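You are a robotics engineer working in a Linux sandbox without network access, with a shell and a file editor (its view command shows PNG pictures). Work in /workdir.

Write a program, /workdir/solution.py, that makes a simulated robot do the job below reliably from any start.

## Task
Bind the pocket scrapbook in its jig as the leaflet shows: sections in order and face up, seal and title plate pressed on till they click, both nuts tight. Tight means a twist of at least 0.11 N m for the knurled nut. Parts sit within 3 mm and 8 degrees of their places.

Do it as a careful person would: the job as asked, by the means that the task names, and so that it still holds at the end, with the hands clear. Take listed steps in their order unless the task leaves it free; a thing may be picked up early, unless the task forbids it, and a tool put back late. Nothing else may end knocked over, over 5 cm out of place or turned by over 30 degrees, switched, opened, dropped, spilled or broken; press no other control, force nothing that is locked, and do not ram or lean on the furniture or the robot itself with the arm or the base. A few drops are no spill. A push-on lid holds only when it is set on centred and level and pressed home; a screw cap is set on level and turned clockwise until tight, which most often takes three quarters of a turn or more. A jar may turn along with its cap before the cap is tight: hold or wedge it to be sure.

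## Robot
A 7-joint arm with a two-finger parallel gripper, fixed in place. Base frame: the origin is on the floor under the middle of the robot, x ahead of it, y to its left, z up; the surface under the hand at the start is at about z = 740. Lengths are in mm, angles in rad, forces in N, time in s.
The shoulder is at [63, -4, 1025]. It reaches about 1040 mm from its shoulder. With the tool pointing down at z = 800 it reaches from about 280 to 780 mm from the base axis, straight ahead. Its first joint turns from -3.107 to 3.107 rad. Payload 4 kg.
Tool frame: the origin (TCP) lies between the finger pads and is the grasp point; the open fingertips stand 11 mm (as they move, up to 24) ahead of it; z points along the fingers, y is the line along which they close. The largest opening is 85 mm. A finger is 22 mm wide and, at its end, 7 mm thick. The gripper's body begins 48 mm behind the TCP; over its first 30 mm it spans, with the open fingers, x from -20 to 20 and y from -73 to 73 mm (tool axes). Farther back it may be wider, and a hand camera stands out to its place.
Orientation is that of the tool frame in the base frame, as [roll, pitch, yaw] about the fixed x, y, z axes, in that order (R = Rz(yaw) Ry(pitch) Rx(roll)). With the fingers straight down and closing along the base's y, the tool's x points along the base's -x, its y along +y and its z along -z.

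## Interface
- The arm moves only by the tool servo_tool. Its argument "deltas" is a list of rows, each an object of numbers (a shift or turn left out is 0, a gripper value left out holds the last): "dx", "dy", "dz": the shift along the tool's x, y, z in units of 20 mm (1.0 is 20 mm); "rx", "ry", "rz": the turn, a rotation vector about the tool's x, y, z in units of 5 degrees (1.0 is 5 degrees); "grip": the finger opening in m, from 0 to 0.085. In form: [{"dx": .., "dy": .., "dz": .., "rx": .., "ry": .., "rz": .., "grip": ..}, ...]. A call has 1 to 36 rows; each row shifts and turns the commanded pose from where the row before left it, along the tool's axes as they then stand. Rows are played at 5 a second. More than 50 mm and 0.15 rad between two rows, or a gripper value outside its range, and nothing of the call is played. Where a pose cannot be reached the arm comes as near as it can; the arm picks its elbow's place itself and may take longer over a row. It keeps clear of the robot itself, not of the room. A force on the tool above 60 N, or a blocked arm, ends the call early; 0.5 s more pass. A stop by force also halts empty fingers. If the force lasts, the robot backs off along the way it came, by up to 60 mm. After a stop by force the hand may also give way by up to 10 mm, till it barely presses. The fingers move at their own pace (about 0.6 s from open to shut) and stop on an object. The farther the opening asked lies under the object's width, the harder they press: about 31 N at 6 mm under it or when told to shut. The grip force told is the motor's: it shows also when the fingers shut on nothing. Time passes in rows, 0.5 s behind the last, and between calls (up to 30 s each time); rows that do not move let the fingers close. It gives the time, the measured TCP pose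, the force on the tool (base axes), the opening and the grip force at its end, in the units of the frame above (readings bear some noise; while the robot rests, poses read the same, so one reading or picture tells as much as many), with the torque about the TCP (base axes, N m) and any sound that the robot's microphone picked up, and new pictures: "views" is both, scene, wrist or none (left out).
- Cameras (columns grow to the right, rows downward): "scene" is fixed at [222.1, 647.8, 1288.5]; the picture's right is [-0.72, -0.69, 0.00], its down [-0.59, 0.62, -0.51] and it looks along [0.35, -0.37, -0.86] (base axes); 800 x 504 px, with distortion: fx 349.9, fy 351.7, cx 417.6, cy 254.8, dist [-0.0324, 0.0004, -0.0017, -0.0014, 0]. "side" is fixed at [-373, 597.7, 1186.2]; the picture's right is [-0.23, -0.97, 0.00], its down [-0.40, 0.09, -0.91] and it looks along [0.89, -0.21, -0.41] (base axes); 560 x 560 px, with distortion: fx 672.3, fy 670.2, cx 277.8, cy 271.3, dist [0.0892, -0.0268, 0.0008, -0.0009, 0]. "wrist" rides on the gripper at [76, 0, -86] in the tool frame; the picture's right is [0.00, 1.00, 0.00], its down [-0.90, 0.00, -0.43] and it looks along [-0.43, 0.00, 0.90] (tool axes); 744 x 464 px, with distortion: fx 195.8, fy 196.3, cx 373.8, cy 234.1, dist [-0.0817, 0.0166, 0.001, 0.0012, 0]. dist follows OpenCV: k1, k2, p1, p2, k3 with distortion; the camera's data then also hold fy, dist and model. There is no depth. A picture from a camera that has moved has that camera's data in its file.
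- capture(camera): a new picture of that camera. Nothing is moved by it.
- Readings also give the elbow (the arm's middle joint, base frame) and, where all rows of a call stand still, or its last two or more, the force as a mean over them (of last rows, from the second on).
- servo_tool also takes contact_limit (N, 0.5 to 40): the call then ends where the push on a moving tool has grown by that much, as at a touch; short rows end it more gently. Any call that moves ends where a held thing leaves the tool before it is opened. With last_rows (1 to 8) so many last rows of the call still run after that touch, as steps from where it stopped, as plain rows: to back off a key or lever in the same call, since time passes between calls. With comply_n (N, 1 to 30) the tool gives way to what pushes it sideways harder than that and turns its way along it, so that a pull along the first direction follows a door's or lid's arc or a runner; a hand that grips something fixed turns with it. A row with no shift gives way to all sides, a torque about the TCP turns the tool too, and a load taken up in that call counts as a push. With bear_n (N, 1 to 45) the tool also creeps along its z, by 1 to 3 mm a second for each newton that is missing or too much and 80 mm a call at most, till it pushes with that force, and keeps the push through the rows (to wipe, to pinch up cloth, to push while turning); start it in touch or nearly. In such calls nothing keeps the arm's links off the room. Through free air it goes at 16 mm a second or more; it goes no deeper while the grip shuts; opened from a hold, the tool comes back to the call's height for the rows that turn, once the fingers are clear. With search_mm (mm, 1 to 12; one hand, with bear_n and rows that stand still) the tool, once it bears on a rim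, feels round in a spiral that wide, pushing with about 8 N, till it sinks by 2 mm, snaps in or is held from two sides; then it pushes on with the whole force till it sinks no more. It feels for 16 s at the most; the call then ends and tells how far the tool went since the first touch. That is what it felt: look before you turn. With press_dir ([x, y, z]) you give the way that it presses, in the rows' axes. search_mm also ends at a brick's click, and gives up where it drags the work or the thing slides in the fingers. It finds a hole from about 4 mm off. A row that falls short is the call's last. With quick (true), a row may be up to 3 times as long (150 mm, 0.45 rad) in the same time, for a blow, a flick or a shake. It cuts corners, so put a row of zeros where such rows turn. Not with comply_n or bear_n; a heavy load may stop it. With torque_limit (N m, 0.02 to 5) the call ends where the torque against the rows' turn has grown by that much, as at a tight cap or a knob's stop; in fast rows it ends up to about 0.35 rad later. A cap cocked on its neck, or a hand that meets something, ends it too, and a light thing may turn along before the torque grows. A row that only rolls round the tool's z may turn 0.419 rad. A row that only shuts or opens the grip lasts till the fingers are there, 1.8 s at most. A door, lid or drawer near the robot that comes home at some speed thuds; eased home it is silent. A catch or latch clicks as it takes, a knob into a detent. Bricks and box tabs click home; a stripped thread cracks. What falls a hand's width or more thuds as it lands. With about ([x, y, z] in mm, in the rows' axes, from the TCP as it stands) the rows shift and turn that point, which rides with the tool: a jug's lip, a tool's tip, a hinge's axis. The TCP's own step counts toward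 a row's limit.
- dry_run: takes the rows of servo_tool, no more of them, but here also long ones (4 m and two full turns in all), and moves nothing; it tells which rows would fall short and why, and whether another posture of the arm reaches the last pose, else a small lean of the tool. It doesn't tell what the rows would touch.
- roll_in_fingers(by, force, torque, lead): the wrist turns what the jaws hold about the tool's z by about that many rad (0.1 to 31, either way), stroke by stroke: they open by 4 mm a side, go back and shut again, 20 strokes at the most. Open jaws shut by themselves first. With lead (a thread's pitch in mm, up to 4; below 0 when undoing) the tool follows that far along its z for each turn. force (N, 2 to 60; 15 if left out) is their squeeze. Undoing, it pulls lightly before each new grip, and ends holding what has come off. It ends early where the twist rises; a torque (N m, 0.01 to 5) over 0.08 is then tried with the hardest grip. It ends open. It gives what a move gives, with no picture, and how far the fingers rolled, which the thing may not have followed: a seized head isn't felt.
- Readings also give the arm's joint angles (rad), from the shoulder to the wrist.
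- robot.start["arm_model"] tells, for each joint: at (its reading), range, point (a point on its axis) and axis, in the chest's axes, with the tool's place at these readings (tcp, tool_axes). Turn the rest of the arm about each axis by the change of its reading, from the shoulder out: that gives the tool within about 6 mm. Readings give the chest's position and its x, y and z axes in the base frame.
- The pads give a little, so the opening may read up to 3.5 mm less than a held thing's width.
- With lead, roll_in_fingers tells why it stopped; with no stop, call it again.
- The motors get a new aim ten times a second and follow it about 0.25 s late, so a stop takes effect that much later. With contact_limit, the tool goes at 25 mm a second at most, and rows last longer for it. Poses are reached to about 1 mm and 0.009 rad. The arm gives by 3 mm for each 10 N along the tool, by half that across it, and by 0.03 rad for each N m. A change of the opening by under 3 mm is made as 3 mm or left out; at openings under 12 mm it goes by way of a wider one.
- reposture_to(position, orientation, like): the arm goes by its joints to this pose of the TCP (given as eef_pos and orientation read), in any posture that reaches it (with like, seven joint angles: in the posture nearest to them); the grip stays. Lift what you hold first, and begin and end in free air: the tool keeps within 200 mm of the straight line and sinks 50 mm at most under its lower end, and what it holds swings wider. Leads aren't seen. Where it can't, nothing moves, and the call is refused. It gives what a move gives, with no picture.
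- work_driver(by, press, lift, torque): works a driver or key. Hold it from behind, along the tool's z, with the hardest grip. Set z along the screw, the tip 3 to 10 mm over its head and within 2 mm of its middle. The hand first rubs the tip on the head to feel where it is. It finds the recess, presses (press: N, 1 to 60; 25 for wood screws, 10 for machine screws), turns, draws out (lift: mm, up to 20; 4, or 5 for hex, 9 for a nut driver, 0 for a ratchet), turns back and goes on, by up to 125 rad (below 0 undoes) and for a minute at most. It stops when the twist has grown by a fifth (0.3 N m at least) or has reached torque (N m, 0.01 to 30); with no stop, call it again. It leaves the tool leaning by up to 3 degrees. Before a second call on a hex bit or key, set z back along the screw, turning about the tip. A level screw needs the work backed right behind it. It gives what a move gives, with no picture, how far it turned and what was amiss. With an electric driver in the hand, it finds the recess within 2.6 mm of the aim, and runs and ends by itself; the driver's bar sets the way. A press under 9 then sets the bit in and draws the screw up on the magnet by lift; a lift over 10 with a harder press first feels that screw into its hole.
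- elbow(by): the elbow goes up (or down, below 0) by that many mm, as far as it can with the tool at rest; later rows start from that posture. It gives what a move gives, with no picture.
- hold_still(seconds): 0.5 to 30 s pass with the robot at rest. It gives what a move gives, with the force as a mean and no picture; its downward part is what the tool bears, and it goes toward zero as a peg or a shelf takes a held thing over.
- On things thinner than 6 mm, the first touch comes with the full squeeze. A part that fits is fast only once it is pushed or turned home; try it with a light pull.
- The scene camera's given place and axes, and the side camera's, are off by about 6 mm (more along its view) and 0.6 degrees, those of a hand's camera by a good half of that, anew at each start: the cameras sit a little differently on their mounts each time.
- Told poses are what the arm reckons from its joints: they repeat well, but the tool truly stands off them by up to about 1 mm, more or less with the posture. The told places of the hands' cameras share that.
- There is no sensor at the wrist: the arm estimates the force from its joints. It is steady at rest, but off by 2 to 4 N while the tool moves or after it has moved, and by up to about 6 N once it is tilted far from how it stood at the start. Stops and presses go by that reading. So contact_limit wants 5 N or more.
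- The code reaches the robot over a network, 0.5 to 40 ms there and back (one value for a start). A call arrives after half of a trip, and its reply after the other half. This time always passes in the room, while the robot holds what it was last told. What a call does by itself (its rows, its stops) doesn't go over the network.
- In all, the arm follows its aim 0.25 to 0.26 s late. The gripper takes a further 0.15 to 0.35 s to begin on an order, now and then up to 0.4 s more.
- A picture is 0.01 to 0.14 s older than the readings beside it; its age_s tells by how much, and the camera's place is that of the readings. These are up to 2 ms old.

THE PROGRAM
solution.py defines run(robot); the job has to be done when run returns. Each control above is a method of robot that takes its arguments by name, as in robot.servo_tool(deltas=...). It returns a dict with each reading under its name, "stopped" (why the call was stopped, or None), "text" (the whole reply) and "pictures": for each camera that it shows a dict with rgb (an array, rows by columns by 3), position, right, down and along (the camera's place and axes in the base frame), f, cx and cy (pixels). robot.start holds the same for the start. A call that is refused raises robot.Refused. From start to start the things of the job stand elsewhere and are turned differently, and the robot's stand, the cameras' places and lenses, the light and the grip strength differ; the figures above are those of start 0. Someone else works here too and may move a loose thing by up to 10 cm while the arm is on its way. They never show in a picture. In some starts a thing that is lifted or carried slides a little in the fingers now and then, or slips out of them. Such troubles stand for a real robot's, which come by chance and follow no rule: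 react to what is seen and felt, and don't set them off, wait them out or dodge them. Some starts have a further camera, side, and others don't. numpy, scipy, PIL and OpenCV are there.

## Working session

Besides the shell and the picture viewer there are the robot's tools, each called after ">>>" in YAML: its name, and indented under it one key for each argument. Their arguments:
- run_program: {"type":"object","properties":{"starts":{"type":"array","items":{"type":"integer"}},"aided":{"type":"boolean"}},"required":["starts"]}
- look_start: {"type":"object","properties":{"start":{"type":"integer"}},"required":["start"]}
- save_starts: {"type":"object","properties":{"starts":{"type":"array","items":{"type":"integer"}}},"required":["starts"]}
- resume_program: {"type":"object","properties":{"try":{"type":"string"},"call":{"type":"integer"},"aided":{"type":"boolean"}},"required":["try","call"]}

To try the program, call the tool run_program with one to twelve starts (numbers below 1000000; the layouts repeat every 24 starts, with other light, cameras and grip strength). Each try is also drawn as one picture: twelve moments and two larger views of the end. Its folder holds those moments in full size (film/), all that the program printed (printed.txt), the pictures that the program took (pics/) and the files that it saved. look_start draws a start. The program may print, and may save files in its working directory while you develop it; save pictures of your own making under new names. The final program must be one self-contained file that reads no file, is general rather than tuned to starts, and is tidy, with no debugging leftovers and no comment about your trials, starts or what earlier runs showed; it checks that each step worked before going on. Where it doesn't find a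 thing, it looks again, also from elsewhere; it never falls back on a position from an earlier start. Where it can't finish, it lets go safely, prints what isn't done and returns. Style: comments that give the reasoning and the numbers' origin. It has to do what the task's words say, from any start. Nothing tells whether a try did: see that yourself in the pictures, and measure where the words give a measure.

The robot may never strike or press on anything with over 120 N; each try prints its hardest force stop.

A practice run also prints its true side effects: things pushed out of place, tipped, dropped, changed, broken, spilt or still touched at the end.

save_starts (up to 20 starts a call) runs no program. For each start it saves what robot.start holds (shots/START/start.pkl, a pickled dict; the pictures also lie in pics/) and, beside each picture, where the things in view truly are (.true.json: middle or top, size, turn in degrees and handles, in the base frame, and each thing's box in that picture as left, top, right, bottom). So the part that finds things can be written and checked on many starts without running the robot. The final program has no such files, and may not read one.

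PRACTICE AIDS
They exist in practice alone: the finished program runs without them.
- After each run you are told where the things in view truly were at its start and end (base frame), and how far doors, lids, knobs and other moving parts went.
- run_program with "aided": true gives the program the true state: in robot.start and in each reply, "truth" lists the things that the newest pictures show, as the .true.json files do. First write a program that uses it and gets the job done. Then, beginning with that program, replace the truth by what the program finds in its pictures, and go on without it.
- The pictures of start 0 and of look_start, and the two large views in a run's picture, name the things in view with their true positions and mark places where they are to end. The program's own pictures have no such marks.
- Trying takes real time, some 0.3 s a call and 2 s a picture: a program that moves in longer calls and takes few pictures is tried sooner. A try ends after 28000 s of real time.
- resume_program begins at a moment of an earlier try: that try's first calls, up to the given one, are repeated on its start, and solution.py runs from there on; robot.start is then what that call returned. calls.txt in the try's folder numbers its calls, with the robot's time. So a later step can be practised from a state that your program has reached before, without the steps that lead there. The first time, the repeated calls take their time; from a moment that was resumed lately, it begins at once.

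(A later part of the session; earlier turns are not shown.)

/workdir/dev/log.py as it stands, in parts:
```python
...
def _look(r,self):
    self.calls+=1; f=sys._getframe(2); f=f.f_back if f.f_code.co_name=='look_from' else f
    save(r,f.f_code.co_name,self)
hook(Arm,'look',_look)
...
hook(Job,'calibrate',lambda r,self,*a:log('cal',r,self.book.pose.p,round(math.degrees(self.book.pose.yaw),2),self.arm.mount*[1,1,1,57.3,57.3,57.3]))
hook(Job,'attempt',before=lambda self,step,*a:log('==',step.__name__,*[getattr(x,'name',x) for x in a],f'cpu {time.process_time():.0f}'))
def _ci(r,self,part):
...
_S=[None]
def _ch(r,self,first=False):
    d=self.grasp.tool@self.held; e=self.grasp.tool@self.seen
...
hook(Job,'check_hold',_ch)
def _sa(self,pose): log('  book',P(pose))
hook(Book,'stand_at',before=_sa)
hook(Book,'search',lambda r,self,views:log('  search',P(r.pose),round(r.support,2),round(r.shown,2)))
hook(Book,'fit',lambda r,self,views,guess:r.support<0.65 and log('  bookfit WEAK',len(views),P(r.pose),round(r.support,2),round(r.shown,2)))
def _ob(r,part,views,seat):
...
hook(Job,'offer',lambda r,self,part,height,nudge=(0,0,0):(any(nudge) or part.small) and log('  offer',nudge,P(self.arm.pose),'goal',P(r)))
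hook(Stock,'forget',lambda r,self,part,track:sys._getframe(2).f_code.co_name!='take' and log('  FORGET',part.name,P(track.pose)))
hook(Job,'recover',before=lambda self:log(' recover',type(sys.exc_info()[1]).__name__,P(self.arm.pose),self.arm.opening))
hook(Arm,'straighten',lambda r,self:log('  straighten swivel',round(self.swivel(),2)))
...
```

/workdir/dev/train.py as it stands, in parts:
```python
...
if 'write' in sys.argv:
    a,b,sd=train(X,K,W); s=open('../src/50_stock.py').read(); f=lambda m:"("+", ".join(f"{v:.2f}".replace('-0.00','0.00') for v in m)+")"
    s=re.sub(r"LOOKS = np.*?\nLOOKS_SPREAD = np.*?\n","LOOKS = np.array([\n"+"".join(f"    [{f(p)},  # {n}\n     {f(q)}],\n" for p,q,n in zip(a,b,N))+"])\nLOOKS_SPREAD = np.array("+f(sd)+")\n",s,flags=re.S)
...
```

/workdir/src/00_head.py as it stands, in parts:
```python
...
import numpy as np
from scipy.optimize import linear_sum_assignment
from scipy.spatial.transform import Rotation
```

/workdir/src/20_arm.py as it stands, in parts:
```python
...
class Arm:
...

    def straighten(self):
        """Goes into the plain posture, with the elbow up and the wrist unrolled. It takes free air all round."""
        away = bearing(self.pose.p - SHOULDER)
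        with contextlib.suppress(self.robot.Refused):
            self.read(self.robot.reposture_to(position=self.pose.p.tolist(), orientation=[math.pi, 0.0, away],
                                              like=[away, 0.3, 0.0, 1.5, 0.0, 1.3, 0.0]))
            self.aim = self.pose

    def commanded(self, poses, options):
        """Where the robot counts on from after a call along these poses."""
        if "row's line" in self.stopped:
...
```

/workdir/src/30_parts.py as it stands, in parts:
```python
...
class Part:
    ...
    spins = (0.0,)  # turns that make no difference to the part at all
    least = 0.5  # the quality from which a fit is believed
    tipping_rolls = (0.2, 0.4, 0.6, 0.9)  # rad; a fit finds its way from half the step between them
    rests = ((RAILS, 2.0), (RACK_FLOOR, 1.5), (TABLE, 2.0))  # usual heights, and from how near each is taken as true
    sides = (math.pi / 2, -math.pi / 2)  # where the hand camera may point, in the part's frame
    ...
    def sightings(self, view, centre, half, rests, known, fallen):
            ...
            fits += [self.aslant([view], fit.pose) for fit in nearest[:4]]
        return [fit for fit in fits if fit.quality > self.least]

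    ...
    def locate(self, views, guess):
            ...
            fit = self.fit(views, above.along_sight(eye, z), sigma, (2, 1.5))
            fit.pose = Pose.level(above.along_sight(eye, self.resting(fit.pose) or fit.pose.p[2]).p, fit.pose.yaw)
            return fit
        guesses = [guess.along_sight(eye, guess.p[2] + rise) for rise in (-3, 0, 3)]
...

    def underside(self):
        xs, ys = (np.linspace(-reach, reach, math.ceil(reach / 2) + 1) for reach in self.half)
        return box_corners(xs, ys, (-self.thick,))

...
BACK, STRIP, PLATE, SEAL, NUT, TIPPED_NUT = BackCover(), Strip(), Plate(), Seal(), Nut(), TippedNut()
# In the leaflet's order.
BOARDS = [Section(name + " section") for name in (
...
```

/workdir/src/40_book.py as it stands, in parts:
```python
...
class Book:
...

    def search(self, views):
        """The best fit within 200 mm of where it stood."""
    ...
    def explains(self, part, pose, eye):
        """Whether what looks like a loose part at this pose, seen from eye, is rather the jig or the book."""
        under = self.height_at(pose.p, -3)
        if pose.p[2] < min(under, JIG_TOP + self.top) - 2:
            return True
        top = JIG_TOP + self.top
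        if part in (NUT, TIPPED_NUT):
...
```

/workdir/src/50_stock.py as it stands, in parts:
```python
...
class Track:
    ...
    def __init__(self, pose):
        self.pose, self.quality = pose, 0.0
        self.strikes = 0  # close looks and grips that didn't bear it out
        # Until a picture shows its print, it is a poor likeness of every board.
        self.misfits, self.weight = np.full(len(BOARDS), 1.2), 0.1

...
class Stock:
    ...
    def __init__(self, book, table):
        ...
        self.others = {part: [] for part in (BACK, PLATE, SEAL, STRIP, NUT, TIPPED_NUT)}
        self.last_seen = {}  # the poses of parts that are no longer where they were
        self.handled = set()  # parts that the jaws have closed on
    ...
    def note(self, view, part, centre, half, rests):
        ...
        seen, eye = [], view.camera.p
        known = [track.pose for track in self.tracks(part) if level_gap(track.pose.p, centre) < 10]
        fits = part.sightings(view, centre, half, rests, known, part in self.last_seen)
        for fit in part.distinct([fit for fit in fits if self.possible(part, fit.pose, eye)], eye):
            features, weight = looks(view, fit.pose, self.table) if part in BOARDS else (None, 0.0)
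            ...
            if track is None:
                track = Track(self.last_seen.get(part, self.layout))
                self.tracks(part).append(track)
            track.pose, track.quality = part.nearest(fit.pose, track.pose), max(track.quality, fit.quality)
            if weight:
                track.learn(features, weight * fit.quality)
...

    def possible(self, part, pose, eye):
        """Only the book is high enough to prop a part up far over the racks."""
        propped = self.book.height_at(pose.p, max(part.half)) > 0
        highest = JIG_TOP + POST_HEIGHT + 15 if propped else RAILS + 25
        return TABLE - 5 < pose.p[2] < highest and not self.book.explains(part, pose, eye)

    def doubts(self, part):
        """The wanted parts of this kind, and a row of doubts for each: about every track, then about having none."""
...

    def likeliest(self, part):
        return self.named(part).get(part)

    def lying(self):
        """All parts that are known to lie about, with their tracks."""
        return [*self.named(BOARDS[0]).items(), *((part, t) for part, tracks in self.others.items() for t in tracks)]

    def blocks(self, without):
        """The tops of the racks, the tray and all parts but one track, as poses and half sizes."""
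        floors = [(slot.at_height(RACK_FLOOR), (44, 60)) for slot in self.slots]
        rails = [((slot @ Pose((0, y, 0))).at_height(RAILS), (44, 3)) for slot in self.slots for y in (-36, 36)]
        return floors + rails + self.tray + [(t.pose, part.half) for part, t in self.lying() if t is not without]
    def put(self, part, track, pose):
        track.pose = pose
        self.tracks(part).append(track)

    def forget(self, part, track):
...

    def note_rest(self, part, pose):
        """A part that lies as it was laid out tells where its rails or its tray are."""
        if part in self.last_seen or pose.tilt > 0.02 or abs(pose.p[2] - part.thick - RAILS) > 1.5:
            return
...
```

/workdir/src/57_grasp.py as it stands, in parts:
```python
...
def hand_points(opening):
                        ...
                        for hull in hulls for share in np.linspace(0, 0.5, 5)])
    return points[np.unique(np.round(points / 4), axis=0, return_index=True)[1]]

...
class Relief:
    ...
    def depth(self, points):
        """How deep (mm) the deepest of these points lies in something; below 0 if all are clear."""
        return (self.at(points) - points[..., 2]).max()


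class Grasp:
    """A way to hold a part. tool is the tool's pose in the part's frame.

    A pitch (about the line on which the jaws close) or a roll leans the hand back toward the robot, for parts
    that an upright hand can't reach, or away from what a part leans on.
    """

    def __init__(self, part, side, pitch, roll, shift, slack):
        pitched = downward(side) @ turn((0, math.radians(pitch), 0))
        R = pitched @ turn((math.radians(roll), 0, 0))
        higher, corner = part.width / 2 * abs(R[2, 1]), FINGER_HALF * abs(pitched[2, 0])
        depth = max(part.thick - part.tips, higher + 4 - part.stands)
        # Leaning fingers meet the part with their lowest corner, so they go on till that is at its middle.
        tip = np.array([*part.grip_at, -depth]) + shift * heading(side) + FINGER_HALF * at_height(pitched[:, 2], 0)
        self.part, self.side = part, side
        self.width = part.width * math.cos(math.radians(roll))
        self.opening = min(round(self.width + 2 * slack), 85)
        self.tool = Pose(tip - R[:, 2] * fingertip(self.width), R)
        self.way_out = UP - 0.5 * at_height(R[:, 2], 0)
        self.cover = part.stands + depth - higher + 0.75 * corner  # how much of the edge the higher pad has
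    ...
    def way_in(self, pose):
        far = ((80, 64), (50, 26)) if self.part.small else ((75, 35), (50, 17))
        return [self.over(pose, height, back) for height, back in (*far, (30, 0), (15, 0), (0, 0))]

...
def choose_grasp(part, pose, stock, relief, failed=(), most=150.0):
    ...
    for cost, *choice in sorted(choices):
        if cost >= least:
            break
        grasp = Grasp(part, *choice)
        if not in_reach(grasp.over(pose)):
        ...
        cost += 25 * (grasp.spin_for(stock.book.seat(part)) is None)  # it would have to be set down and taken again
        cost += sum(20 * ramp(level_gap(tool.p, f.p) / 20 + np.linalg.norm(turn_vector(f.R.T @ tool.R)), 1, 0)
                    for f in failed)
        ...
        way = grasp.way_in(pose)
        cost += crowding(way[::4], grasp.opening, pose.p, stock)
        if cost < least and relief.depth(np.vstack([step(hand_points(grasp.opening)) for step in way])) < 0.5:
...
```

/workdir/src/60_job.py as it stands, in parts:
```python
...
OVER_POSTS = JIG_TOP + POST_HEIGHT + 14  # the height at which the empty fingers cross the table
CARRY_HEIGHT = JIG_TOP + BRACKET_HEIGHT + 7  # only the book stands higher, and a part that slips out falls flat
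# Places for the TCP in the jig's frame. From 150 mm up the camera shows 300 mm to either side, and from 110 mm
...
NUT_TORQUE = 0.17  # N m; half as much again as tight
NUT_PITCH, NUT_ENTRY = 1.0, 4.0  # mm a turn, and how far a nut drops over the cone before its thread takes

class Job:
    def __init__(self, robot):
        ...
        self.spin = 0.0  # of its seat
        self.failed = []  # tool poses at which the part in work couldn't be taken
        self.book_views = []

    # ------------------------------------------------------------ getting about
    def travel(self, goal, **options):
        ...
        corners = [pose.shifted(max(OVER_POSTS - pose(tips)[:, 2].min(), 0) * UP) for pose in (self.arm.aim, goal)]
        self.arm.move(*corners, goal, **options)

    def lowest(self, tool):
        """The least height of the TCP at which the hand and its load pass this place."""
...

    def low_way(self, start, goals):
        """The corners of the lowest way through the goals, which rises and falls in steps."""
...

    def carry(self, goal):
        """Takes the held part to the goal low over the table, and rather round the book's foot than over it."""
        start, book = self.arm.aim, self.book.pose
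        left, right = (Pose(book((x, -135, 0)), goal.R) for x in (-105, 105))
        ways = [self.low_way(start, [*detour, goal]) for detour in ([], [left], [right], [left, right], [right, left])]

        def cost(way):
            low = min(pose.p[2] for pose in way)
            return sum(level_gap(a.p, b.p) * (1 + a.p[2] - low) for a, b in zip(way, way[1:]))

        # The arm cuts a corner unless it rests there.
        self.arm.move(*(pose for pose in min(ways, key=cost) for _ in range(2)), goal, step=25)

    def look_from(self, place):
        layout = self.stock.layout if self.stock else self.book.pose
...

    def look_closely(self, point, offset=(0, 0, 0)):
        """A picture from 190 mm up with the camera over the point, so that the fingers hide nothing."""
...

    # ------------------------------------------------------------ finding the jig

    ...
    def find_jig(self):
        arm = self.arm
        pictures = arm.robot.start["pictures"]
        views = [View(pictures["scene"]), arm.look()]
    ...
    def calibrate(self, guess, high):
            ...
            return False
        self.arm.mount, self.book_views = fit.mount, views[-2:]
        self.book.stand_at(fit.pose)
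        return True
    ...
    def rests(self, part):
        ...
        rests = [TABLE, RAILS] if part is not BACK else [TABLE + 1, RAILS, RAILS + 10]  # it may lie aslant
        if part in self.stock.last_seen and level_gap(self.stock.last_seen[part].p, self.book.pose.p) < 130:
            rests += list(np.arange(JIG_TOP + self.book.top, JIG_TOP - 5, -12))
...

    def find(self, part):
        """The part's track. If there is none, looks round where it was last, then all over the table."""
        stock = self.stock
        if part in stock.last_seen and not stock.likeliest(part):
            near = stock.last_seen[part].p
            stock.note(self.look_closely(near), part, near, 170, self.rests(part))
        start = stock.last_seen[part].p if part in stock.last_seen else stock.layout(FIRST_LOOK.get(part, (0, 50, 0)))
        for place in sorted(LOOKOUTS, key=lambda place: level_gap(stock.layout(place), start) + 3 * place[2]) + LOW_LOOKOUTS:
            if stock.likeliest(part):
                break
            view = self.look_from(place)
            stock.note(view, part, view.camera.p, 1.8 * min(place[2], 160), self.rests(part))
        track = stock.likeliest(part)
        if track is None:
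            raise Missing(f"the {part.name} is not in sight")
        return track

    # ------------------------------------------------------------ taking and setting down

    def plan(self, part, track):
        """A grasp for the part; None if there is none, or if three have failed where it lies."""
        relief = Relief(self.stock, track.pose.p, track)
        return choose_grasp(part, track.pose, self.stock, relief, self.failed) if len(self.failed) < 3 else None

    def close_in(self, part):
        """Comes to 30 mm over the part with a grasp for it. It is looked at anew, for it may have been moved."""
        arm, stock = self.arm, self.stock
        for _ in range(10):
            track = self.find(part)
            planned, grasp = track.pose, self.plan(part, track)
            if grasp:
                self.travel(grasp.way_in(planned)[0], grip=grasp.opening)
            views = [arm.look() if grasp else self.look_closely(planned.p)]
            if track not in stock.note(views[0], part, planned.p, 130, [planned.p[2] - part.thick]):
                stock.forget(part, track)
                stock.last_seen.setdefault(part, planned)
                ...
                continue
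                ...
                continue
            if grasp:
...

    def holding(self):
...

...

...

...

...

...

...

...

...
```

```bash
cd /workdir; cat > /tmp/e1.py <<'EOF'
import sys; sys.path.insert(0,'/tmp')
from ed import *
sub('00_head.py','from scipy.optimize import linear_sum_assignment','from scipy.optimize import linear_sum_assignment, linprog')
# ---- arm
cut('20_arm.py','    def straighten(self):','    def commanded(','''    def straighten(self):
        """Goes into the plain posture, high over the table with the elbow up and the wrist unrolled."""
        away = bearing(self.pose.p - SHOULDER)
        place = SHOULDER + min(level_gap(self.pose.p, SHOULDER), 500) * heading(away) - 40 * UP
        with contextlib.suppress(self.robot.Refused):
            self.read(self.robot.reposture_to(position=place.tolist(), orientation=[math.pi, 0.0, away],
                                              like=[away, 0.3, 0.0, 1.5, 0.0, 1.3, 0.0]))
            self.aim = self.pose

''')
# ---- parts
sub('30_parts.py','''    least = 0.5  # the quality from which a fit is believed
''','''    least = 0.5  # the quality from which a fit is believed
    upset = ()  # what it looks like when it has fallen the wrong way up
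''')
sub('30_parts.py','        return [fit for fit in fits if fit.quality > self.least]','        return [fit for fit in fits if fit.quality > self.least + 0.25 * fit.pose.tilt]  # a free tilt fits more things')
sub('30_parts.py','''            fit.pose = Pose.level(above.along_sight(eye, self.resting(fit.pose) or fit.pose.p[2]).p, fit.pose.yaw)
''','''            z = self.resting(fit.pose) or max(fit.pose.p[2], TABLE + self.thick)
            fit.pose = Pose.level(above.along_sight(eye, z).p, fit.pose.yaw)
''')
sub('30_parts.py','''    def underside(self):
        xs, ys = (np.linspace(-reach, reach, math.ceil(reach / 2) + 1) for reach in self.half)
''','''    def underside(self, inset=0.0):
        xs, ys = (np.linspace(inset - reach, reach - inset, math.ceil(reach / 2) + 1) for reach in self.half)
''')
sub('30_parts.py','''# In the leaflet's order.''','''NUT.upset = (TIPPED_NUT,)
# In the leaflet's order.''')
# ---- book
sub('40_book.py','''    def search(self, views):''','''    def bears_out(self, fit):
        """Whether a fit shows the book about where it was. Stray edges give a support of 0.35 at the most."""
        return fit.support > 0.5 and alike(fit.pose, self.pose, 3.5, 0.04)

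    def search(self, views):''')
cut('40_book.py','        under = self.height_at(pose.p, -3)','        top = JIG_TOP + self.top','''        under = pose(part.underside())
        if (self.height_at(under, -4) - under[:, 2]).max() > 6 + part.small * 2:
            return True
        if pose.p[2] < min(self.height_at(pose.p, -3), JIG_TOP + self.top) - 2:
            return True
''')
# ---- stock
sub('50_stock.py','''        self.strikes = 0  # close looks and grips that didn't bear it out
''','''        self.strikes = 0  # close looks and grips that didn't bear it out
        self.failed = []  # tool poses from which it wasn't seen or couldn't be taken
''')
sub('50_stock.py','''        self.last_seen = {}  # the poses of parts that are no longer where they were''','''        self.last_seen = None  # the last pose of the part in work, if it is no longer where it was laid out''')
cut('50_stock.py','        known = [track.pose for','        for fit in part.distinct(','''        aimed_at = [track for track in self.tracks(part) if level_gap(track.pose.p, centre) < 10]
        fits = part.sightings(view, centre, half, rests, [track.pose for track in aimed_at], bool(self.last_seen))
''')
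cut('50_stock.py','                track = Track(self.last_seen.get(','            if weight:','''                track = Track(self.last_seen or self.layout)
                self.tracks(part).append(track)
            if track in aimed_at or fit.quality > track.quality:
                track.pose, track.quality = part.nearest(fit.pose, track.pose), max(track.quality, fit.quality)
''')
cut('50_stock.py','    def possible(','    def doubts(','''    def possible(self, part, pose, eye):
        """Only the book is high enough to prop a part up steeply, or far over the racks."""
        propped = self.book.height_at(pose.p, max(part.half)) > 0
        highest, steepest = (JIG_TOP + POST_HEIGHT + 15, 1.3) if propped else (RAILS + 25, 0.45)
        return TABLE - 5 < pose.p[2] < highest and pose.tilt < steepest and not self.book.explains(part, pose, eye)

''')
cut('50_stock.py','    def likeliest(','    def blocks(','''    def likeliest(self, part):
        """The form in which the part most likely lies, and its track; None if it has none."""
        found = [(form, track) for form in (part, *part.upset) if (track := self.named(form).get(form))]
        return min(found, key=lambda pair: pair[1].doubt(pair[0]) + 5 * (pair[0] is not part), default=None)

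    def lying(self):
        """All parts that are known to lie about, with their tracks."""
        pairs = [*self.named(BOARDS[0]).items(), *((part, t) for part, tracks in self.others.items() for t in tracks)]
        return [(part, track) for part, track in pairs if track.strikes < 2]

''')
sub('50_stock.py','''        track.pose = pose
        self.tracks(part).append(track)
''','''        track.pose, track.strikes, track.failed = pose, 0, []
        self.tracks(part).append(track)
''')
sub('50_stock.py','''    def note_rest(self, part, pose):''','''    def start_over(self, part):
        """Drops the tracks that were given up, so that a new search judges those places afresh."""
        for form in (part, *part.upset):
            self.tracks(form)[:] = [track for track in self.tracks(form) if track.strikes < 2]

    def note_rest(self, part, pose):''')
sub('50_stock.py','if part in self.last_seen or pose.tilt','if self.last_seen or pose.tilt')
# ---- grasp
sub('57_grasp.py','    return points[np.unique(np.round(points / 4), axis=0, return_index=True)[1]]','    return np.vstack([*hulls, points[np.unique(np.round(points / 4), axis=0, return_index=True)[1]]])')
sub('57_grasp.py','''        return (self.at(points) - points[..., 2]).max()

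''','''        return (self.at(points) - points[..., 2]).max()

    def settled(self, part, pose):
        """The pose that a part sinks to: on the plane, lowest at its middle, that clears all under it."""
        under = pose(part.underside(2.5))
        rows = np.c_[np.ones(len(under)), under[:, :2] - pose.p[:2]]
        z, *slope = linprog((1, 0, 0), -rows, -self.at(under), bounds=(None, None)).x
        lean = unit(np.array([slope[1], -slope[0], 0])) * math.atan(math.hypot(*slope))
        sunk = Pose(at_height(pose.p, z + part.thick), turn(lean) @ turn(UP * pose.yaw))
        return sunk if sunk.p[2] < pose.p[2] + 2 else pose

    def slide(self, part, pose, way):
        """The poses that a part takes every 5 mm as it is drawn this way, up to where it would bump into something."""
        for _ in range(30):
            under = pose(part.underside(2.5))
            if (self.at(under + 7 * way) > np.maximum(self.at(under), under[:, 2]) + 2).any():
                return
            pose = self.settled(part, pose.shifted(5 * way))
            yield pose

''')
sub('57_grasp.py','        self.way_out = UP - 0.5 * at_height(R[:, 2], 0)','        self.way_out = UP - 0.5 * at_height(pitched[:, 2], 0) + math.tan(math.radians(roll)) * pitched[:, 1]')
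sub('57_grasp.py','''        return [self.over(pose, height, back) for height, back in (*far, (30, 0), (15, 0), (0, 0))]''','''        return [self.over(pose, *place) for place in far] + [self.over(pose, height) for height in (30, 18, 10, 4, 0)]''')
cut('57_grasp.py','        cost += sum(20 * ramp(','        if cost >= least:\n            continue\n        way','''        for other in failed:  # with the hand turned half round, the fingers come to the same places
            apart = level_gap(tool.p, other.p) / 20 + np.linalg.norm(np.cross(tool.R[:, 1:].T, other.R[:, 1:].T))
            cost += ramp(apart, 1, 0) * (20 + 5 * tool.R[:, 0] @ other.R[:, 0])
''')
sub('57_grasp.py','crowding(way[::4],','crowding([way[0], way[-1]],')
# ---- job
sub('60_job.py','CARRY_HEIGHT = JIG_TOP + BRACKET_HEIGHT + 7  # only','CARRY_HEIGHT = JIG_TOP + 5  # only')
sub('60_job.py','''NUT_PITCH, NUT_ENTRY = 1.0, 4.0  # mm a turn, and how far a nut drops over the cone before its thread takes''','''NUT_PITCH = 1.0  # mm a turn
GATE = 165.0  # mm from its seat, a carried part is clear of the book even if that was moved by 100 mm''')
sub('60_job.py','''        self.failed = []  # tool poses at which the part in work couldn't be taken
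        self.book_views = []
''','''        self.searched = []  # the places from which the part in work has been looked for
        self.dragged = []  # the pose that a part had before each drag, and the way that it was drawn
        self.book_views = []  # of the book as it is now
        self.wary = True  # whether pictures past the held part are believed when they don't show the book
''')
cut('60_job.py','        self.arm.move(*corners, goal, **options)','    def lowest(','''        if options and corners[0].p[2] > self.arm.aim.p[2] + 10:  # the fingers move only once they are clear
            self.arm.move(corners[0])
        self.arm.move(*corners, goal, **options)

''')
cut('60_job.py','    def low_way(','    def look_from(','''    def carry(self, goal):
        """Takes the held part straight to the goal, low over the table and in steps over the book."""
        start = self.arm.aim
        floor = min(start.p[2], goal.p[2])
        corners = [start.at_height(max(self.lowest(start), floor))] * 2
        poses = [corners[-1]] + between(corners[-1], goal, 4.0)
        for before, after in zip(poses, poses[1:]):
            old, new = corners[-1].p[2], max(self.lowest(after), floor)
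            if abs(new - old) > 2:  # the arm cuts a step's upper corner unless it rests there
                corners += [(before if new > old else after).at_height(z) for z in (old, max(old, new), new)]
        self.arm.move(*corners, goal.at_height(corners[-1].p[2]), goal)

''')
cut('60_job.py','    def look_closely(','    # ------------------------------------------------------------ finding the jig','''    def lookout(self, point, offset=(0, 0, 0)):
        """The place that has the camera 190 mm over the point, so that the fingers hide nothing."""
        x, y, z = self.stock.layout.local(point) + offset
        return x, min(y - 70, 90), max(z, 0) + 100

    def look_closely(self, point, offset=(0, 0, 0)):
        return self.look_from(self.lookout(point, offset))

''')
sub('60_job.py','''        if part in self.stock.last_seen and level_gap(self.stock.last_seen[part].p, self.book.pose.p) < 130:''','''        if self.stock.last_seen and level_gap(self.stock.last_seen.p, self.book.pose.p) < 130:''')
cut('60_job.py','    def find(self, part):','    def holding(self):','''    def find(self, part):
        """The part's form and track. If it has none, looks round where it was last, then all over the table."""
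        stock, last = self.stock, self.stock.last_seen
        start = last.p if last else stock.layout(FIRST_LOOK.get(part, (0, 50, 0)))
        places = [self.lookout(start, offset) for offset in ((0, 0, 0), (-60, -25, 0), (60, 25, 0)) if last]
        places += sorted(LOOKOUTS, key=lambda place: level_gap(stock.layout(place), start) + 3 * place[2]) + LOW_LOOKOUTS
        for place in places:
            if place not in self.searched and not stock.likeliest(part):
                self.searched.append(place)
                view = self.look_from(place)
                for form in (part, *part.upset) if last else (part,):
                    stock.note(view, form, view.camera.p, 1.8 * min(place[2], 160), self.rests(form))
        if not stock.likeliest(part):
            self.searched, stock.last_seen = [], last or Pose(start, stock.layout.R)
            stock.start_over(part)
            raise Missing(f"the {part.name} is not in sight")
        return stock.likeliest(part)

    # ------------------------------------------------------------ taking and setting down

    def plan(self, part, track):
        """A grasp for the part; None if there is none, or if three have failed where it lies."""
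        relief = Relief(self.stock, track.pose.p, track)
        return choose_grasp(part, track.pose, self.stock, relief, track.failed) if len(track.failed) < 3 else None

    def close_in(self, wanted):
        """Comes to 30 mm over the part with a grasp for it. It is looked at anew, for it may have been moved."""
        arm, stock = self.arm, self.stock
        for _ in range(12):
            part, track = self.find(wanted)
            planned, grasp = track.pose, self.plan(part, track)
            if grasp:
                self.travel(grasp.way_in(planned)[0], grip=grasp.opening)
            views = [arm.look() if grasp else self.look_closely(planned.p)]
            if track not in stock.note(views[0], part, planned.p, 130, [planned.p[2] - part.thick]):
                track.strikes += 2
                track.failed += [grasp.over(planned)] if grasp else []
                stock.last_seen = stock.last_seen or planned
                continue
            if stock.likeliest(wanted) != (part, track) or not alike(track.pose, planned, 6, 0.12):
                continue
            if grasp:
                arm.move(grasp.over(track.pose, 30))
            views.append(arm.look() if grasp else self.look_closely(planned.p, (45, 20, -15)))
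            fit = part.locate(views, track.pose)
            track.pose, quality = fit.pose, max(fit.quality, fit.edges_alone)
            if part in BOARDS:
                track.learn(*looks(views[1], fit.pose, stock.table))
            final = self.plan(part, track)
            # A false grip on the book, or a false drag, would do harm, so these take a surer fit.
            if quality < (part.least if final and self.book.height_at(fit.pose.p) < JIG_TOP + 6 else 0.68):
                track.strikes += 1
            elif stock.likeliest(wanted) != (part, track):
                continue
            elif not final:
                self.drag(part, track)
            else:
                if not grasp or not alike(final.over(fit.pose), grasp.over(fit.pose), 25, 0.3):
                    self.travel(final.way_in(fit.pose)[0], grip=final.opening)
                arm.move(final.over(fit.pose, 30), grip=final.opening)
                return track, final
        raise Setback(f"found no way to take the {wanted.name}")

    def reach_down(self, track, grasp):
        """Lowers the open fingers round the part. False if they land on something too high for a grip."""
        arm, part = self.arm, grasp.part
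        arm.settle(grasp.over(track.pose, grasp.stroke + 8), within=0.8)
        growth = fingertip(grasp.width) - fingertip(grasp.opening)  # the fingers reach farther as they shut
        # Pictures tell heights only to 3 mm, so fingertips that may end just over something feel for it.
        beyond = 7 if part.small else (growth + 3) * (grasp.cover < 6 or bool(self.stock.last_seen))
        if isinstance(part, Emblem) and part not in self.stock.handled:
            beyond = 0  # its stand is narrower than itself
        touched = arm.feel(grasp.over(track.pose, -beyond), step=3 if beyond else 5)
        height = track.pose.local(arm.pose.p)[2] - grasp.tool.p[2] + growth  # at which shut fingers would touch
        if part.small:
            if touched and height + grasp.room > 4.5:
                return False
            track.pose = track.pose.shifted(touched * (height + grasp.room) * UP)
            arm.move(grasp.over(track.pose))
        elif touched or beyond:
            if touched and height > grasp.cover:
                return False
            arm.move(grasp.over(track.pose, touched * max(height + 0.5, -1.5)))
        return True

    def take(self, wanted):
        arm, stock = self.arm, self.stock
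        for _ in range(8):
            track, grasp = self.close_in(wanted)
            part = grasp.part
            track.failed.append(grasp.over(track.pose))
            if self.reach_down(track, grasp):
                arm.grip(grasp.width - 10)
                if grasp.width - 3.5 < arm.opening < part.width + 2:
                    break
                arm.grip(grasp.opening)
            arm.move(grasp.over(track.pose, 40), step=15)
        else:
            track.strikes += 1
            raise Setback(f"the fingers don't get round the {part.name}")
        self.searched = []
        self.grasp, self.track, self.held = grasp, track, arm.pose.inverse() @ track.pose
        self.held.p[1] = grasp.tool.inverse().p[1]  # the jaws centre it
        self.seen = self.held
        stock.forget(part, track)
        if wanted not in stock.handled:
            stock.note_rest(part, track.pose)
        stock.handled.update((wanted, part))
        self.check_hold(arm.look(), first=True)
        arm.move(arm.aim.at_height(max(self.lowest(arm.aim), arm.aim.p[2] + 8)), step=10)

''')
sub('60_job.py','def check_hold(self, first=False):','def check_hold(self, view, first=False):')
sub('60_job.py','        view, before = arm.look(), arm.pose @ self.seen\n','        before = arm.pose @ self.seen\n')
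cut('60_job.py','    def fetch(self, part):','    def short_of(','''    def fetch(self, part):
        """Gets the part into an upright hand, if need be by setting it down and taking it again."""
        for _ in range(4):
            if not self.grasp:
                self.take(part)
            if self.grasp.part is not part:
                self.stand_up()
            elif self.fits_book():
                return
            else:
                self.set_aside()
        raise Setback(f"found no grip on the {part.name} that fits into the book")

    def stand_up(self):
        """Sets a nut that lies on its side back on a face. From a lean of 33 degrees on it falls that way."""
        for place, flip in itertools.product(self.spare_places(), TIPPED_NUT.spins):
            leaning = Pose(place.p - 6 * UP, turn(UP * bearing(place.p - SHOULDER)) @ turn((0, -1.05, 0))).spun(flip)
            pose = leaning @ Pose(TIPPED_NUT.thick / 2 * UP)
            tool = self.tool_for(pose)
            if tool.R[2, 0] > 0 and in_reach(tool) and in_reach(tool.shifted(30 * UP)):  # the camera on top
                self.put_down(pose)
                self.stock.last_seen = place
                return
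        raise Setback("found no place to stand the nut up")

    def drag_ends(self, part, pose, relief):
        """The poses to which the part can slide without pushing anything, first those where it can be taken."""
        stock, ends, others = self.stock, [], []
        here = stock.layout.local(pose.p)[1]
        for eighth in range(8):
            way = heading(pose.yaw + eighth * math.pi / 4)
            if any(alike(pose, start, 10, 0.2) and way @ unit(tried) > 0.9 for start, tried in self.dragged):
                continue
            for end in list(relief.slide(part, pose, way))[4::5]:
                if min(here - 15, -110) < stock.layout.local(end.p)[1] < max(here + 15, 130):  # well on the table
                    ends.append((level_gap(end.p, pose.p) + 30 * (eighth % 4 > 0) + 400 * end.tilt, end))
        for _, end in sorted(ends, key=lambda pair: pair[0]):
            if choose_grasp(part, end, stock, relief, most=90):
                yield end
            else:
                others.append(end)
        yield from sorted(others, key=lambda end: 400 * end.tilt + level_gap(end.p, SHOULDER) / 4)

    def drag(self, part, track):
        """Draws a part that no grasp gets at to where one does, by fingertips pressed on its face."""
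        arm, stock, pose = self.arm, self.stock, track.pose
        opening, relief = 20 if min(part.half) > 20 else 0, Relief(stock, pose.p, track)
        on_book = part.small and self.book.height_at(pose.p)  # the light book would slide along
        for end in () if on_book else self.drag_ends(part, pose, relief):
            way = at_height(end.p - pose.p, 0)
            # Pressed near its high edge, a leaning part would take along what it leans on.
            spots = [-unit(pose.R[2] * (1, 1, 0))] * (pose.tilt > 0.04) + [np.zeros(3), unit(way) @ pose.R]
            for spot, degrees in itertools.product(spots, (0,) if part.small else range(0, 51, 10)):
                point = pose(0.6 * spot * (*part.half, 0))
                R = downward(bearing(pose.p - SHOULDER)) @ turn((0, math.radians(degrees), 0))
                start = Pose(point - R @ (-FINGER_HALF * (degrees > 0), 0, fingertip(opening)), R)
                tools = [start.shifted(by) for by in (10 * UP, 50 * UP, 10 * UP + way / 2, 10 * UP + way)]
                if (all(map(in_reach, [start] + tools)) and crowding(tools, opening, point, stock) < 20
                        and relief.depth(np.vstack([tool(hand_points(opening)) for tool in tools])) < 0):
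                    self.dragged.append((pose, way))
                    self.travel(tools[1], grip=opening)
                    if arm.feel(start.shifted(-12 * UP), step=4):
                        arm.wipe(way, 6.0)
                    arm.rise(30)
                    stock.forget(part, track)
                    stock.last_seen, self.searched = end, []
                    return
        track.strikes += 1
        track.failed.clear()

    # ------------------------------------------------------------ keeping track of the book

    def placing_poses(self, part):
        """Poses over the book with the hand turned as it is when it sets this part."""
        book = self.book.pose
        return [Pose(at_height(book.p, OVER_POSTS + 20), book.R @ downward(side)) for side in part.sides]

    def view_book(self, part):
        """Looks at the book from two sides. With the hand turned as it is for the part, the arm's errors cancel."""
        arm, poses = self.arm, self.placing_poses(part)
        if any(alike(arm.aim.at_height(pose.p[2]), pose, 45, 0.6) for pose in poses) and arm.opening > 20:
            arm.move(arm.aim.at_height(poses[0].p[2]), step=20)
        else:
            self.travel(min(poses, key=lambda pose: abs(stance(pose)[0])), grip=70)
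        first = arm.look()
        aside = min((arm.aim.R[:, 1], -arm.aim.R[:, 1]), key=lambda way: way @ self.book.pose.R @ (1, 1, 0))
        arm.move(arm.aim.shifted(45 * aside - 30 * arm.aim.R[:, 0]))
        self.book_views = [first, arm.look()]
        return self.book_views

    def measure_book(self, part):
        book = self.book
        for _ in range(2):
            if not any(alike(view.tool, pose, 45, 0.6) for view in self.book_views for pose in self.placing_poses(part)):
                self.view_book(part)
            fit = book.fit(self.book_views, book.pose)
            if book.bears_out(fit):
                book.stand_at(fit.pose)
                return
            self.refind_book()

    def past_load(self, view):
        if self.grasp:
            view.blank((self.arm.pose @ self.held)(self.grasp.part.corners()))
        return view

    def refind_book(self):
        """Looks for the book from high up and from two sides. True if someone has moved it."""
        arm, book = self.arm, self.book
        before, R = book.pose, arm.aim.R if self.grasp else downward(book.pose.yaw + math.pi / 2)
        self.book_views = []
        for height in (OVER_POSTS + 55, OVER_POSTS + 55, OVER_POSTS + 130):
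            arm.move(arm.aim.at_height(height))
            expected, views = book.pose, []
            for side in (-50, 50):
                arm.move(Pose(at_height(expected.p + R @ (-85, side, 0), height), R))
                views.append(self.past_load(arm.look()))
            fit = book.search(views)
            if fit.support > 0.5:
                book.stand_at(fit.pose)
                if level_gap(fit.pose.p, expected.p) < 15:
                    return not alike(book.pose, before, 3, 0.04)
        raise Setback("the book is not in sight")

    def book_is_there(self, view):
        """Whether a picture past the held part shows the book where it was. If not, the hand goes to look for it."""
        fit = self.book.fit([self.past_load(view)], self.book.pose)
        if not self.wary or fit.shown < 0.15 or self.book.bears_out(fit):
            return True
        self.arm.rise(12, step=6)
        self.wary = self.refind_book()
        return False

    # ------------------------------------------------------------ building the book

    def offer(self, part, height, nudge=(0, 0, 0)):
        """Holds the part this high over its seat, lined up with it; returns the tool's pose at the seat."""
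        arm, book = self.arm, self.book

        def seated():
            return self.tool_for(book.seat(part).shifted(book.pose.R @ nudge).spun(self.spin))

        if not self.grasp:
            self.measure_book(part)
            self.fetch(part)
            self.wary, way = True, at_height(seated().p - arm.aim.p, 0)
            if np.linalg.norm(way) > GATE:
                gate = seated().shifted(-GATE * unit(way))
                self.carry(gate.at_height(self.lowest(gate)))
            self.book_is_there(arm.look())
        for _ in range(3):
            self.fetch(part)
            tool = seated().shifted(height * UP)
            self.carry(tool.at_height(max(tool.p[2] + 3, min(self.lowest(tool), tool.p[2] + 8))))
            view = arm.look()
            self.check_hold(view)
            if self.book_is_there(view):
                arm.settle(seated().shifted(height * UP))
                return seated()
        raise Setback("the book doesn't stay in its place")

''')
cut('60_job.py','    def view_book(self):','    def touch(self, point):','''    def lay_back_cover(self):
        arm, book = self.arm, self.book
        for nudge in NUDGES:
            seated = self.offer(BACK, BRACKET_HEIGHT + 3, 0.7 * np.array(nudge))
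            if arm.feel(seated.shifted(-6 * UP), step=2) and self.short_of(seated) < 2.8:
                break
            arm.rise(12)
        else:
            raise Setback("the back cover doesn't go between the brackets")
        self.let_go()
        fit = BACK.fit(self.view_book(BACK), book.seat(BACK), ASKEW)
        # On a bracket's top one side would lie 5 mm high, a tilt of 0.045 at the least.
        if fit.quality < BACK.least or not alike(fit.pose, book.seat(BACK), 2.5, 0.025):
            self.stock.put(BACK, self.track, fit.pose)
            raise Setback("the back cover doesn't lie between the brackets")
        book.layers.append(BACK)
        book.stand_at(fit.pose)

    def slide_on(self, part):
        arm, free = self.arm, POST_HEIGHT - self.book.top
        for nudge in NUDGES:
            seated = self.offer(part, free + 3, nudge)
            # A board that misses one post only turns between the fingers, and too lightly to be felt.
            if arm.feel(seated.shifted((free - 6) * UP), step=2) or self.check_hold(view := arm.look()):
                arm.rise(12, step=6)
                self.check_hold(arm.look())
            elif self.book_is_there(view):
                break
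        else:
            raise Setback(f"the {part.name} doesn't go onto the posts")
        # The fingertips reach under the part, so it slides the last few mm by itself.
        tips = seated(hand_points(round(arm.opening)))[:, 2].min()
        arm.feel(seated.shifted(max(JIG_TOP + self.book.top + 1 - tips, 0) * UP), step=5)
        self.let_go()

    def lies_home(self, part):
        """Whether a board lies flat in the book. One that has stuck on the posts is pushed down."""
        book = self.book
        for _ in range(3):
            views, seat = self.view_book(part), book.seat(part)
            fit = part.on_book(views, seat)
            if fit.support < 0.4 or not book.on_posts(part, fit.pose):
                return False
            if alike(fit.pose, seat, 2.2, 0.05):
                return True
            # The pictures show it stuck, or leave it open whether this is the board beneath.
            height = self.push_down(book.pose((POSTS[0, 0] + 3, 0, book.top + part.thick)), [10])
            if height < 2:
                return height > -0.7 * part.thick
        return False

    def fell_home(self, part):
        """Whether a board that left the fingers over the posts has gone down on them, and not beside them."""
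        book, stock, last = self.book, self.stock, self.stock.last_seen
        if self.grasp or not last or not book.on_posts(part, last):
            return False
        for track in stock.note(self.look_closely(last.p), part, last.p, 130, self.rests(part)):
            if book.on_posts(part, track.pose):
                stock.forget(part, track)
            elif track.quality > 0.68 and stock.likeliest(part) == (part, track):
                return False
        return self.lies_home(part)

    def thread(self, part):
        """Gets a board or the strip onto the posts and down."""
        if not self.fell_home(part):
            self.slide_on(part)
            self.stock.last_seen = self.book.seat(part)
            if not self.lies_home(part):
                self.refind_book()
                raise Setback(f"the {part.name} doesn't lie flat in the book")
        self.book.layers.append(part)

''')
sub('60_job.py','''        arm = self.arm
        tool = Pose(point + fingertip(0) * UP,''','''        arm, self.book_views = self.arm, []
        tool = Pose(point + fingertip(0) * UP,''')
cut('60_job.py','        seated = self.offer(part, 6)','        if part is SEAL:','''        for _ in range(3):
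            seated = self.offer(part, 6)
            arm.clicked = False
            if arm.feel(seated.shifted(-6 * UP), step=2):
                break
            arm.rise(20)
        else:
            raise Setback(f"the {part.name} doesn't meet the front cover")
        self.let_go()
        self.stock.last_seen = book.seat(part)
''')
cut('60_job.py','    def set_nut(self):','    def round_post(','''    def set_nut(self):
        """Sets a nut on the next post, where it drops 5 mm over the cone before its thread takes."""
        arm, free = self.arm, POST_HEIGHT - self.book.top
        for nudge in NUDGES:
            seated = self.offer(NUT, free + 3, nudge)
            if arm.feel(seated, step=2):
                arm.bear(8, search_mm=3)
                if self.short_of(seated) < free - 2 and level_gap(arm.pose.p, seated.p) < 2.5:
                    break
            arm.rise(15, step=6)
        else:
            raise Setback("the nut doesn't go onto its post")
        self.stock.last_seen = arm.pose @ self.held
        self.let_go()

''')
sub('60_job.py','''        arm, last, post = self.arm, self.stock.last_seen.get(NUT), self.book.seat(NUT).p
        if self.grasp or last is None or level_gap(last.p, post) > 4:
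            return False
''','''        arm, last, post = self.arm, self.stock.last_seen, self.book.seat(NUT).p
        if self.grasp or not last or level_gap(last.p, post) > 4:
            return False
        self.push_down(post, [8])
''')
sub('60_job.py','axis = stock.last_seen[NUT].p','axis = stock.last_seen.p')
sub('60_job.py','''        for part in (NUT, TIPPED_NUT):
            stock.last_seen.pop(part, None)
''','')
cut('60_job.py','    def recover(self):','    def withdraw(','''    def recover(self):
        """After a setback: notes where a lost part went, lifts the hand clear, and sets down what it holds."""
        arm, strained, self.book_views = self.arm, self.arm.strained, []
        if self.grasp and (not self.holding() or "left the tool" in arm.stopped):
            self.stock.last_seen, self.grasp = arm.pose @ self.held, None
        if not self.grasp and arm.reply["grip_force"] > 3:  # jaws that have shut on a post would lift the book
            arm.grip(arm.opening + 10)
        with contextlib.suppress(Setback):
            clear = self.lowest(arm.aim) if self.grasp else OVER_POSTS + fingertip(0)
            arm.feel(arm.aim.at_height(max(clear, arm.aim.p[2])), step=5)
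            if strained:
                arm.move(arm.aim.at_height(SHOULDER[2] - 40))
        if strained or arm.strained:
            arm.straighten()
        if self.grasp:
            self.set_aside()

    def attempt(self, step, *arguments):
        """Tries a step until it works. Returns None then, and otherwise what stood in its way."""
        patience = 12
        while patience > 0:
            try:
                step(*arguments)
                self.stock.last_seen = None
                return None
            except (Setback, self.arm.robot.Refused) as setback:
                reason = str(setback)
                patience -= 4 if isinstance(setback, Missing) else 1
            for _ in range(3):
                with contextlib.suppress(Setback, self.arm.robot.Refused):
                    self.recover()
                    break
        return reason

''')
EOF
python /tmp/e1.py && grep -n "last_seen\[\|last_seen\.get\|in self.last_seen\|in stock.last_seen\|self\.failed\|likeliest\|NUT_ENTRY" src/*.py dev/log.py dev/drop.py | cut -c1-170
```

```text
src/50_stock.py:94:        self.failed = []  # tool poses from which it wasn't seen or couldn't be taken
src/50_stock.py:179:    def likeliest(self, part):
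src/60_job.py:159:            if place not in self.searched and not stock.likeliest(part):
src/60_job.py:164:        if not stock.likeliest(part):
src/60_job.py:168:        return stock.likeliest(part)
src/60_job.py:191:            if stock.likeliest(wanted) != (part, track) or not alike(track.pose, planned, 6, 0.12):
src/60_job.py:204:            elif stock.likeliest(wanted) != (part, track):
src/60_job.py:560:            elif track.quality > 0.68 and stock.likeliest(part) == (part, track):
dev/log.py:55:    if part not in BOARDS or part in self.last_seen: log('  note',part.name,[(P(t.pose),round(float(t.quality),2)) for t in r])
dev/log.py:59:        t=self.stock.likeliest(b)
```

```bash
cd /workdir; cat > /tmp/e2.py <<'EOF'
import sys; sys.path.insert(0,'/tmp')
from ed import *
sub('40_book.py',"> 6 + part.small * 2:","> 6:")
sub('60_job.py',"        self.arm.mount, self.book_views = fit.mount, views[-2:]\n","        self.arm.mount = fit.mount\n")
f='/workdir/dev/log.py'; s=open(f).read()
s=s.replace("part in self.last_seen","self.last_seen").replace("t=self.stock.likeliest(b)","t=self.stock.named(b).get(b)")
s=s.replace("def _ch(r,self,first=False):","def _ch(r,self,view,first=False):")
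s=s.replace("hook(Book,'fit',lambda r,self,views,guess:r.support<0.65 and log('  bookfit WEAK',len(views),P(r.pose),round(r.support,2),round(r.shown,2)))",
"""def _bf(r,self,views,guess):
    d=guess.inverse()@r.pose; log('  bookfit'+' WEAK'*(not self.bears_out(r)),len(views),d.p[:2],round(math.degrees(d.yaw),1),'sup',round(r.support,2),'shown',round(r.shown,2))
hook(Book,'fit',_bf)""")
s=s.replace("def _sa(self,pose): log('  book',P(pose))\nhook(Book,'stand_at',before=_sa)\n","")
s=s.replace("hook(Job,'attempt',before=lambda self,step,*a:log('==',step.__name__,*[getattr(x,'name',x) for x in a],f'cpu {time.process_time():.0f}'))",
"""CAP=[70]; _n0=[0]
class TooLong(Exception): pass
def _at(self,step,*a): _n0[0]=_n[0]; log('==',step.__name__,*[getattr(x,'name',x) for x in a],f'cpu {time.process_time():.0f}')
hook(Job,'attempt',before=_at)
def _cap(self):
    if _n[0]-_n0[0]>CAP[0]: _n0[0]=_n[0]; raise TooLong()
hook(Arm,'look',before=_cap)""")
s=s.replace("f=sys._getframe(2); f=f.f_back if f.f_code.co_name=='look_from' else f","f=sys._getframe(2)\n    while f.f_code.co_name in('look_from','look_closely','new'): f=f.f_back")
s=s.replace("hook(Stock,'forget',lambda r,self,part,track:sys._getframe(2).f_code.co_name!='take' and log('  FORGET',part.name,P(track.pose)))\n","")
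open(f,'w').write(s)
EOF
python /tmp/e2.py; bash dev/build.sh dev/log.py; python - <<'EOF'
import os; os.chdir('/tmp')
exec(open('/workdir/solution.py').read())
# quick offline check of the slide model: a board leaning on a neighbour on the rails
book=Book(Pose((550,0,JIG_TOP))); st=Stock(book,np.array([150,150,150.]))
for x in (130,218,306):
    for y in (-70,70): st.slots.append(Pose((550+x,y,RAILS+4.4)))
t=Track(Pose((550+218,-70,RAILS+4.4))); t.quality=.9; st.boards.append(t)
part=BOARDS[0]; rel=Relief(st,np.array([550+180.,-70,758]))
p=rel.settled(part,Pose((550+185,-70,770))); print(p.p,p.tilt,p.R[:,2])
t0=time.time()
for e in range(8):
    ps=list(rel.slide(part,p,heading(e*math.pi/4))); print(e,len(ps),[(round(q.p[2],1),round(q.tilt,2)) for q in ps[::4]])
print(time.time()-t0)
EOF
```

```text
2337 solution.py
[735.   -70.   758.82] 0.13878457021200252 [-0.14 -0.    0.99]
0 30 [(np.float64(759.7), 0.18), (np.float64(759.8), 0.0), (np.float64(759.8), 0.0), (np.float64(759.1), 0.16), (np.float64(757.6), 0.09), (np.float64(755.4), 0.0), (np.float64(755.4), 0.0), (np.float64(755.4), 0.0)]
1 30 [(np.float64(759.2), 0.16), (np.float64(759.8), 0.0), (np.float64(759.8), 0.0), (np.float64(759.8), 0.0), (np.float64(759.3), 0.08), (np.float64(758.0), 0.08), (np.float64(755.4), 0.0), (np.float64(755.4), 0.0)]
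2 24 [(np.float64(758.7), 0.14), (np.float64(758.7), 0.14), (np.float64(758.7), 0.14), (np.float64(758.7), 0.14), (np.float64(757.1), 0.08), (np.float64(755.5), 0.08)]
3 13 [(np.float64(758.4), 0.13), (np.float64(757.6), 0.09), (np.float64(755.0), 0.15), (np.float64(754.1), 0.13)]
4 22 [(np.float64(758.4), 0.13), (np.float64(755.4), 0.0), (np.float64(755.4), 0.0), (np.float64(755.4), 0.0), (np.float64(755.4), 0.0), (np.float64(753.2), 0.41)]
5 30 [(np.float64(758.4), 0.13), (np.float64(757.6), 0.09), (np.float64(755.0), 0.15), (np.float64(754.1), 0.2), (np.float64(752.1), 0.16), (np.float64(750.8), 0.13), (np.float64(749.8), 0.11), (np.float64(746.0), 0.03)]
6 30 [(np.float64(758.7), 0.14), (np.float64(758.7), 0.14), (np.float64(758.7), 0.14), (np.float64(756.2), 0.25), (np.float64(753.7), 0.19), (np.float64(746.0), 0.03), (np.float64(744.4), 0.0), (np.float64(744.4), 0.0)]
7 30 [(np.float64(759.2), 0.16), (np.float64(759.8), 0.0), (np.float64(759.8), 0.0), (np.float64(759.8), 0.0), (np.float64(757.9), 0.28), (np.float64(754.7), 0.21), (np.float64(749.8), 0.11), (np.float64(746.0), 0.03)]
0.4577000141143799
```

```bash
cd /workdir; cat > /tmp/e3.py <<'EOF'
import sys; sys.path.insert(0,'/tmp')
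from ed import *
cut('57_grasp.py','        for _ in range(30):\n            under','class Grasp','''        pose = self.settled(part, pose)
        for _ in range(30):
            under, after = pose(part.underside(2.5)), self.settled(part, pose.shifted(5 * way))
            bumps = (self.at(under + 7 * way) > np.maximum(self.at(under), under[:, 2]) + 2).any()
            if bumps or after.p[2] > pose.p[2] + 0.3:
                return
            yield (pose := after)


''')
EOF
python /tmp/e3.py; bash dev/build.sh dev/log.py
```

```text
2338 solution.py
```

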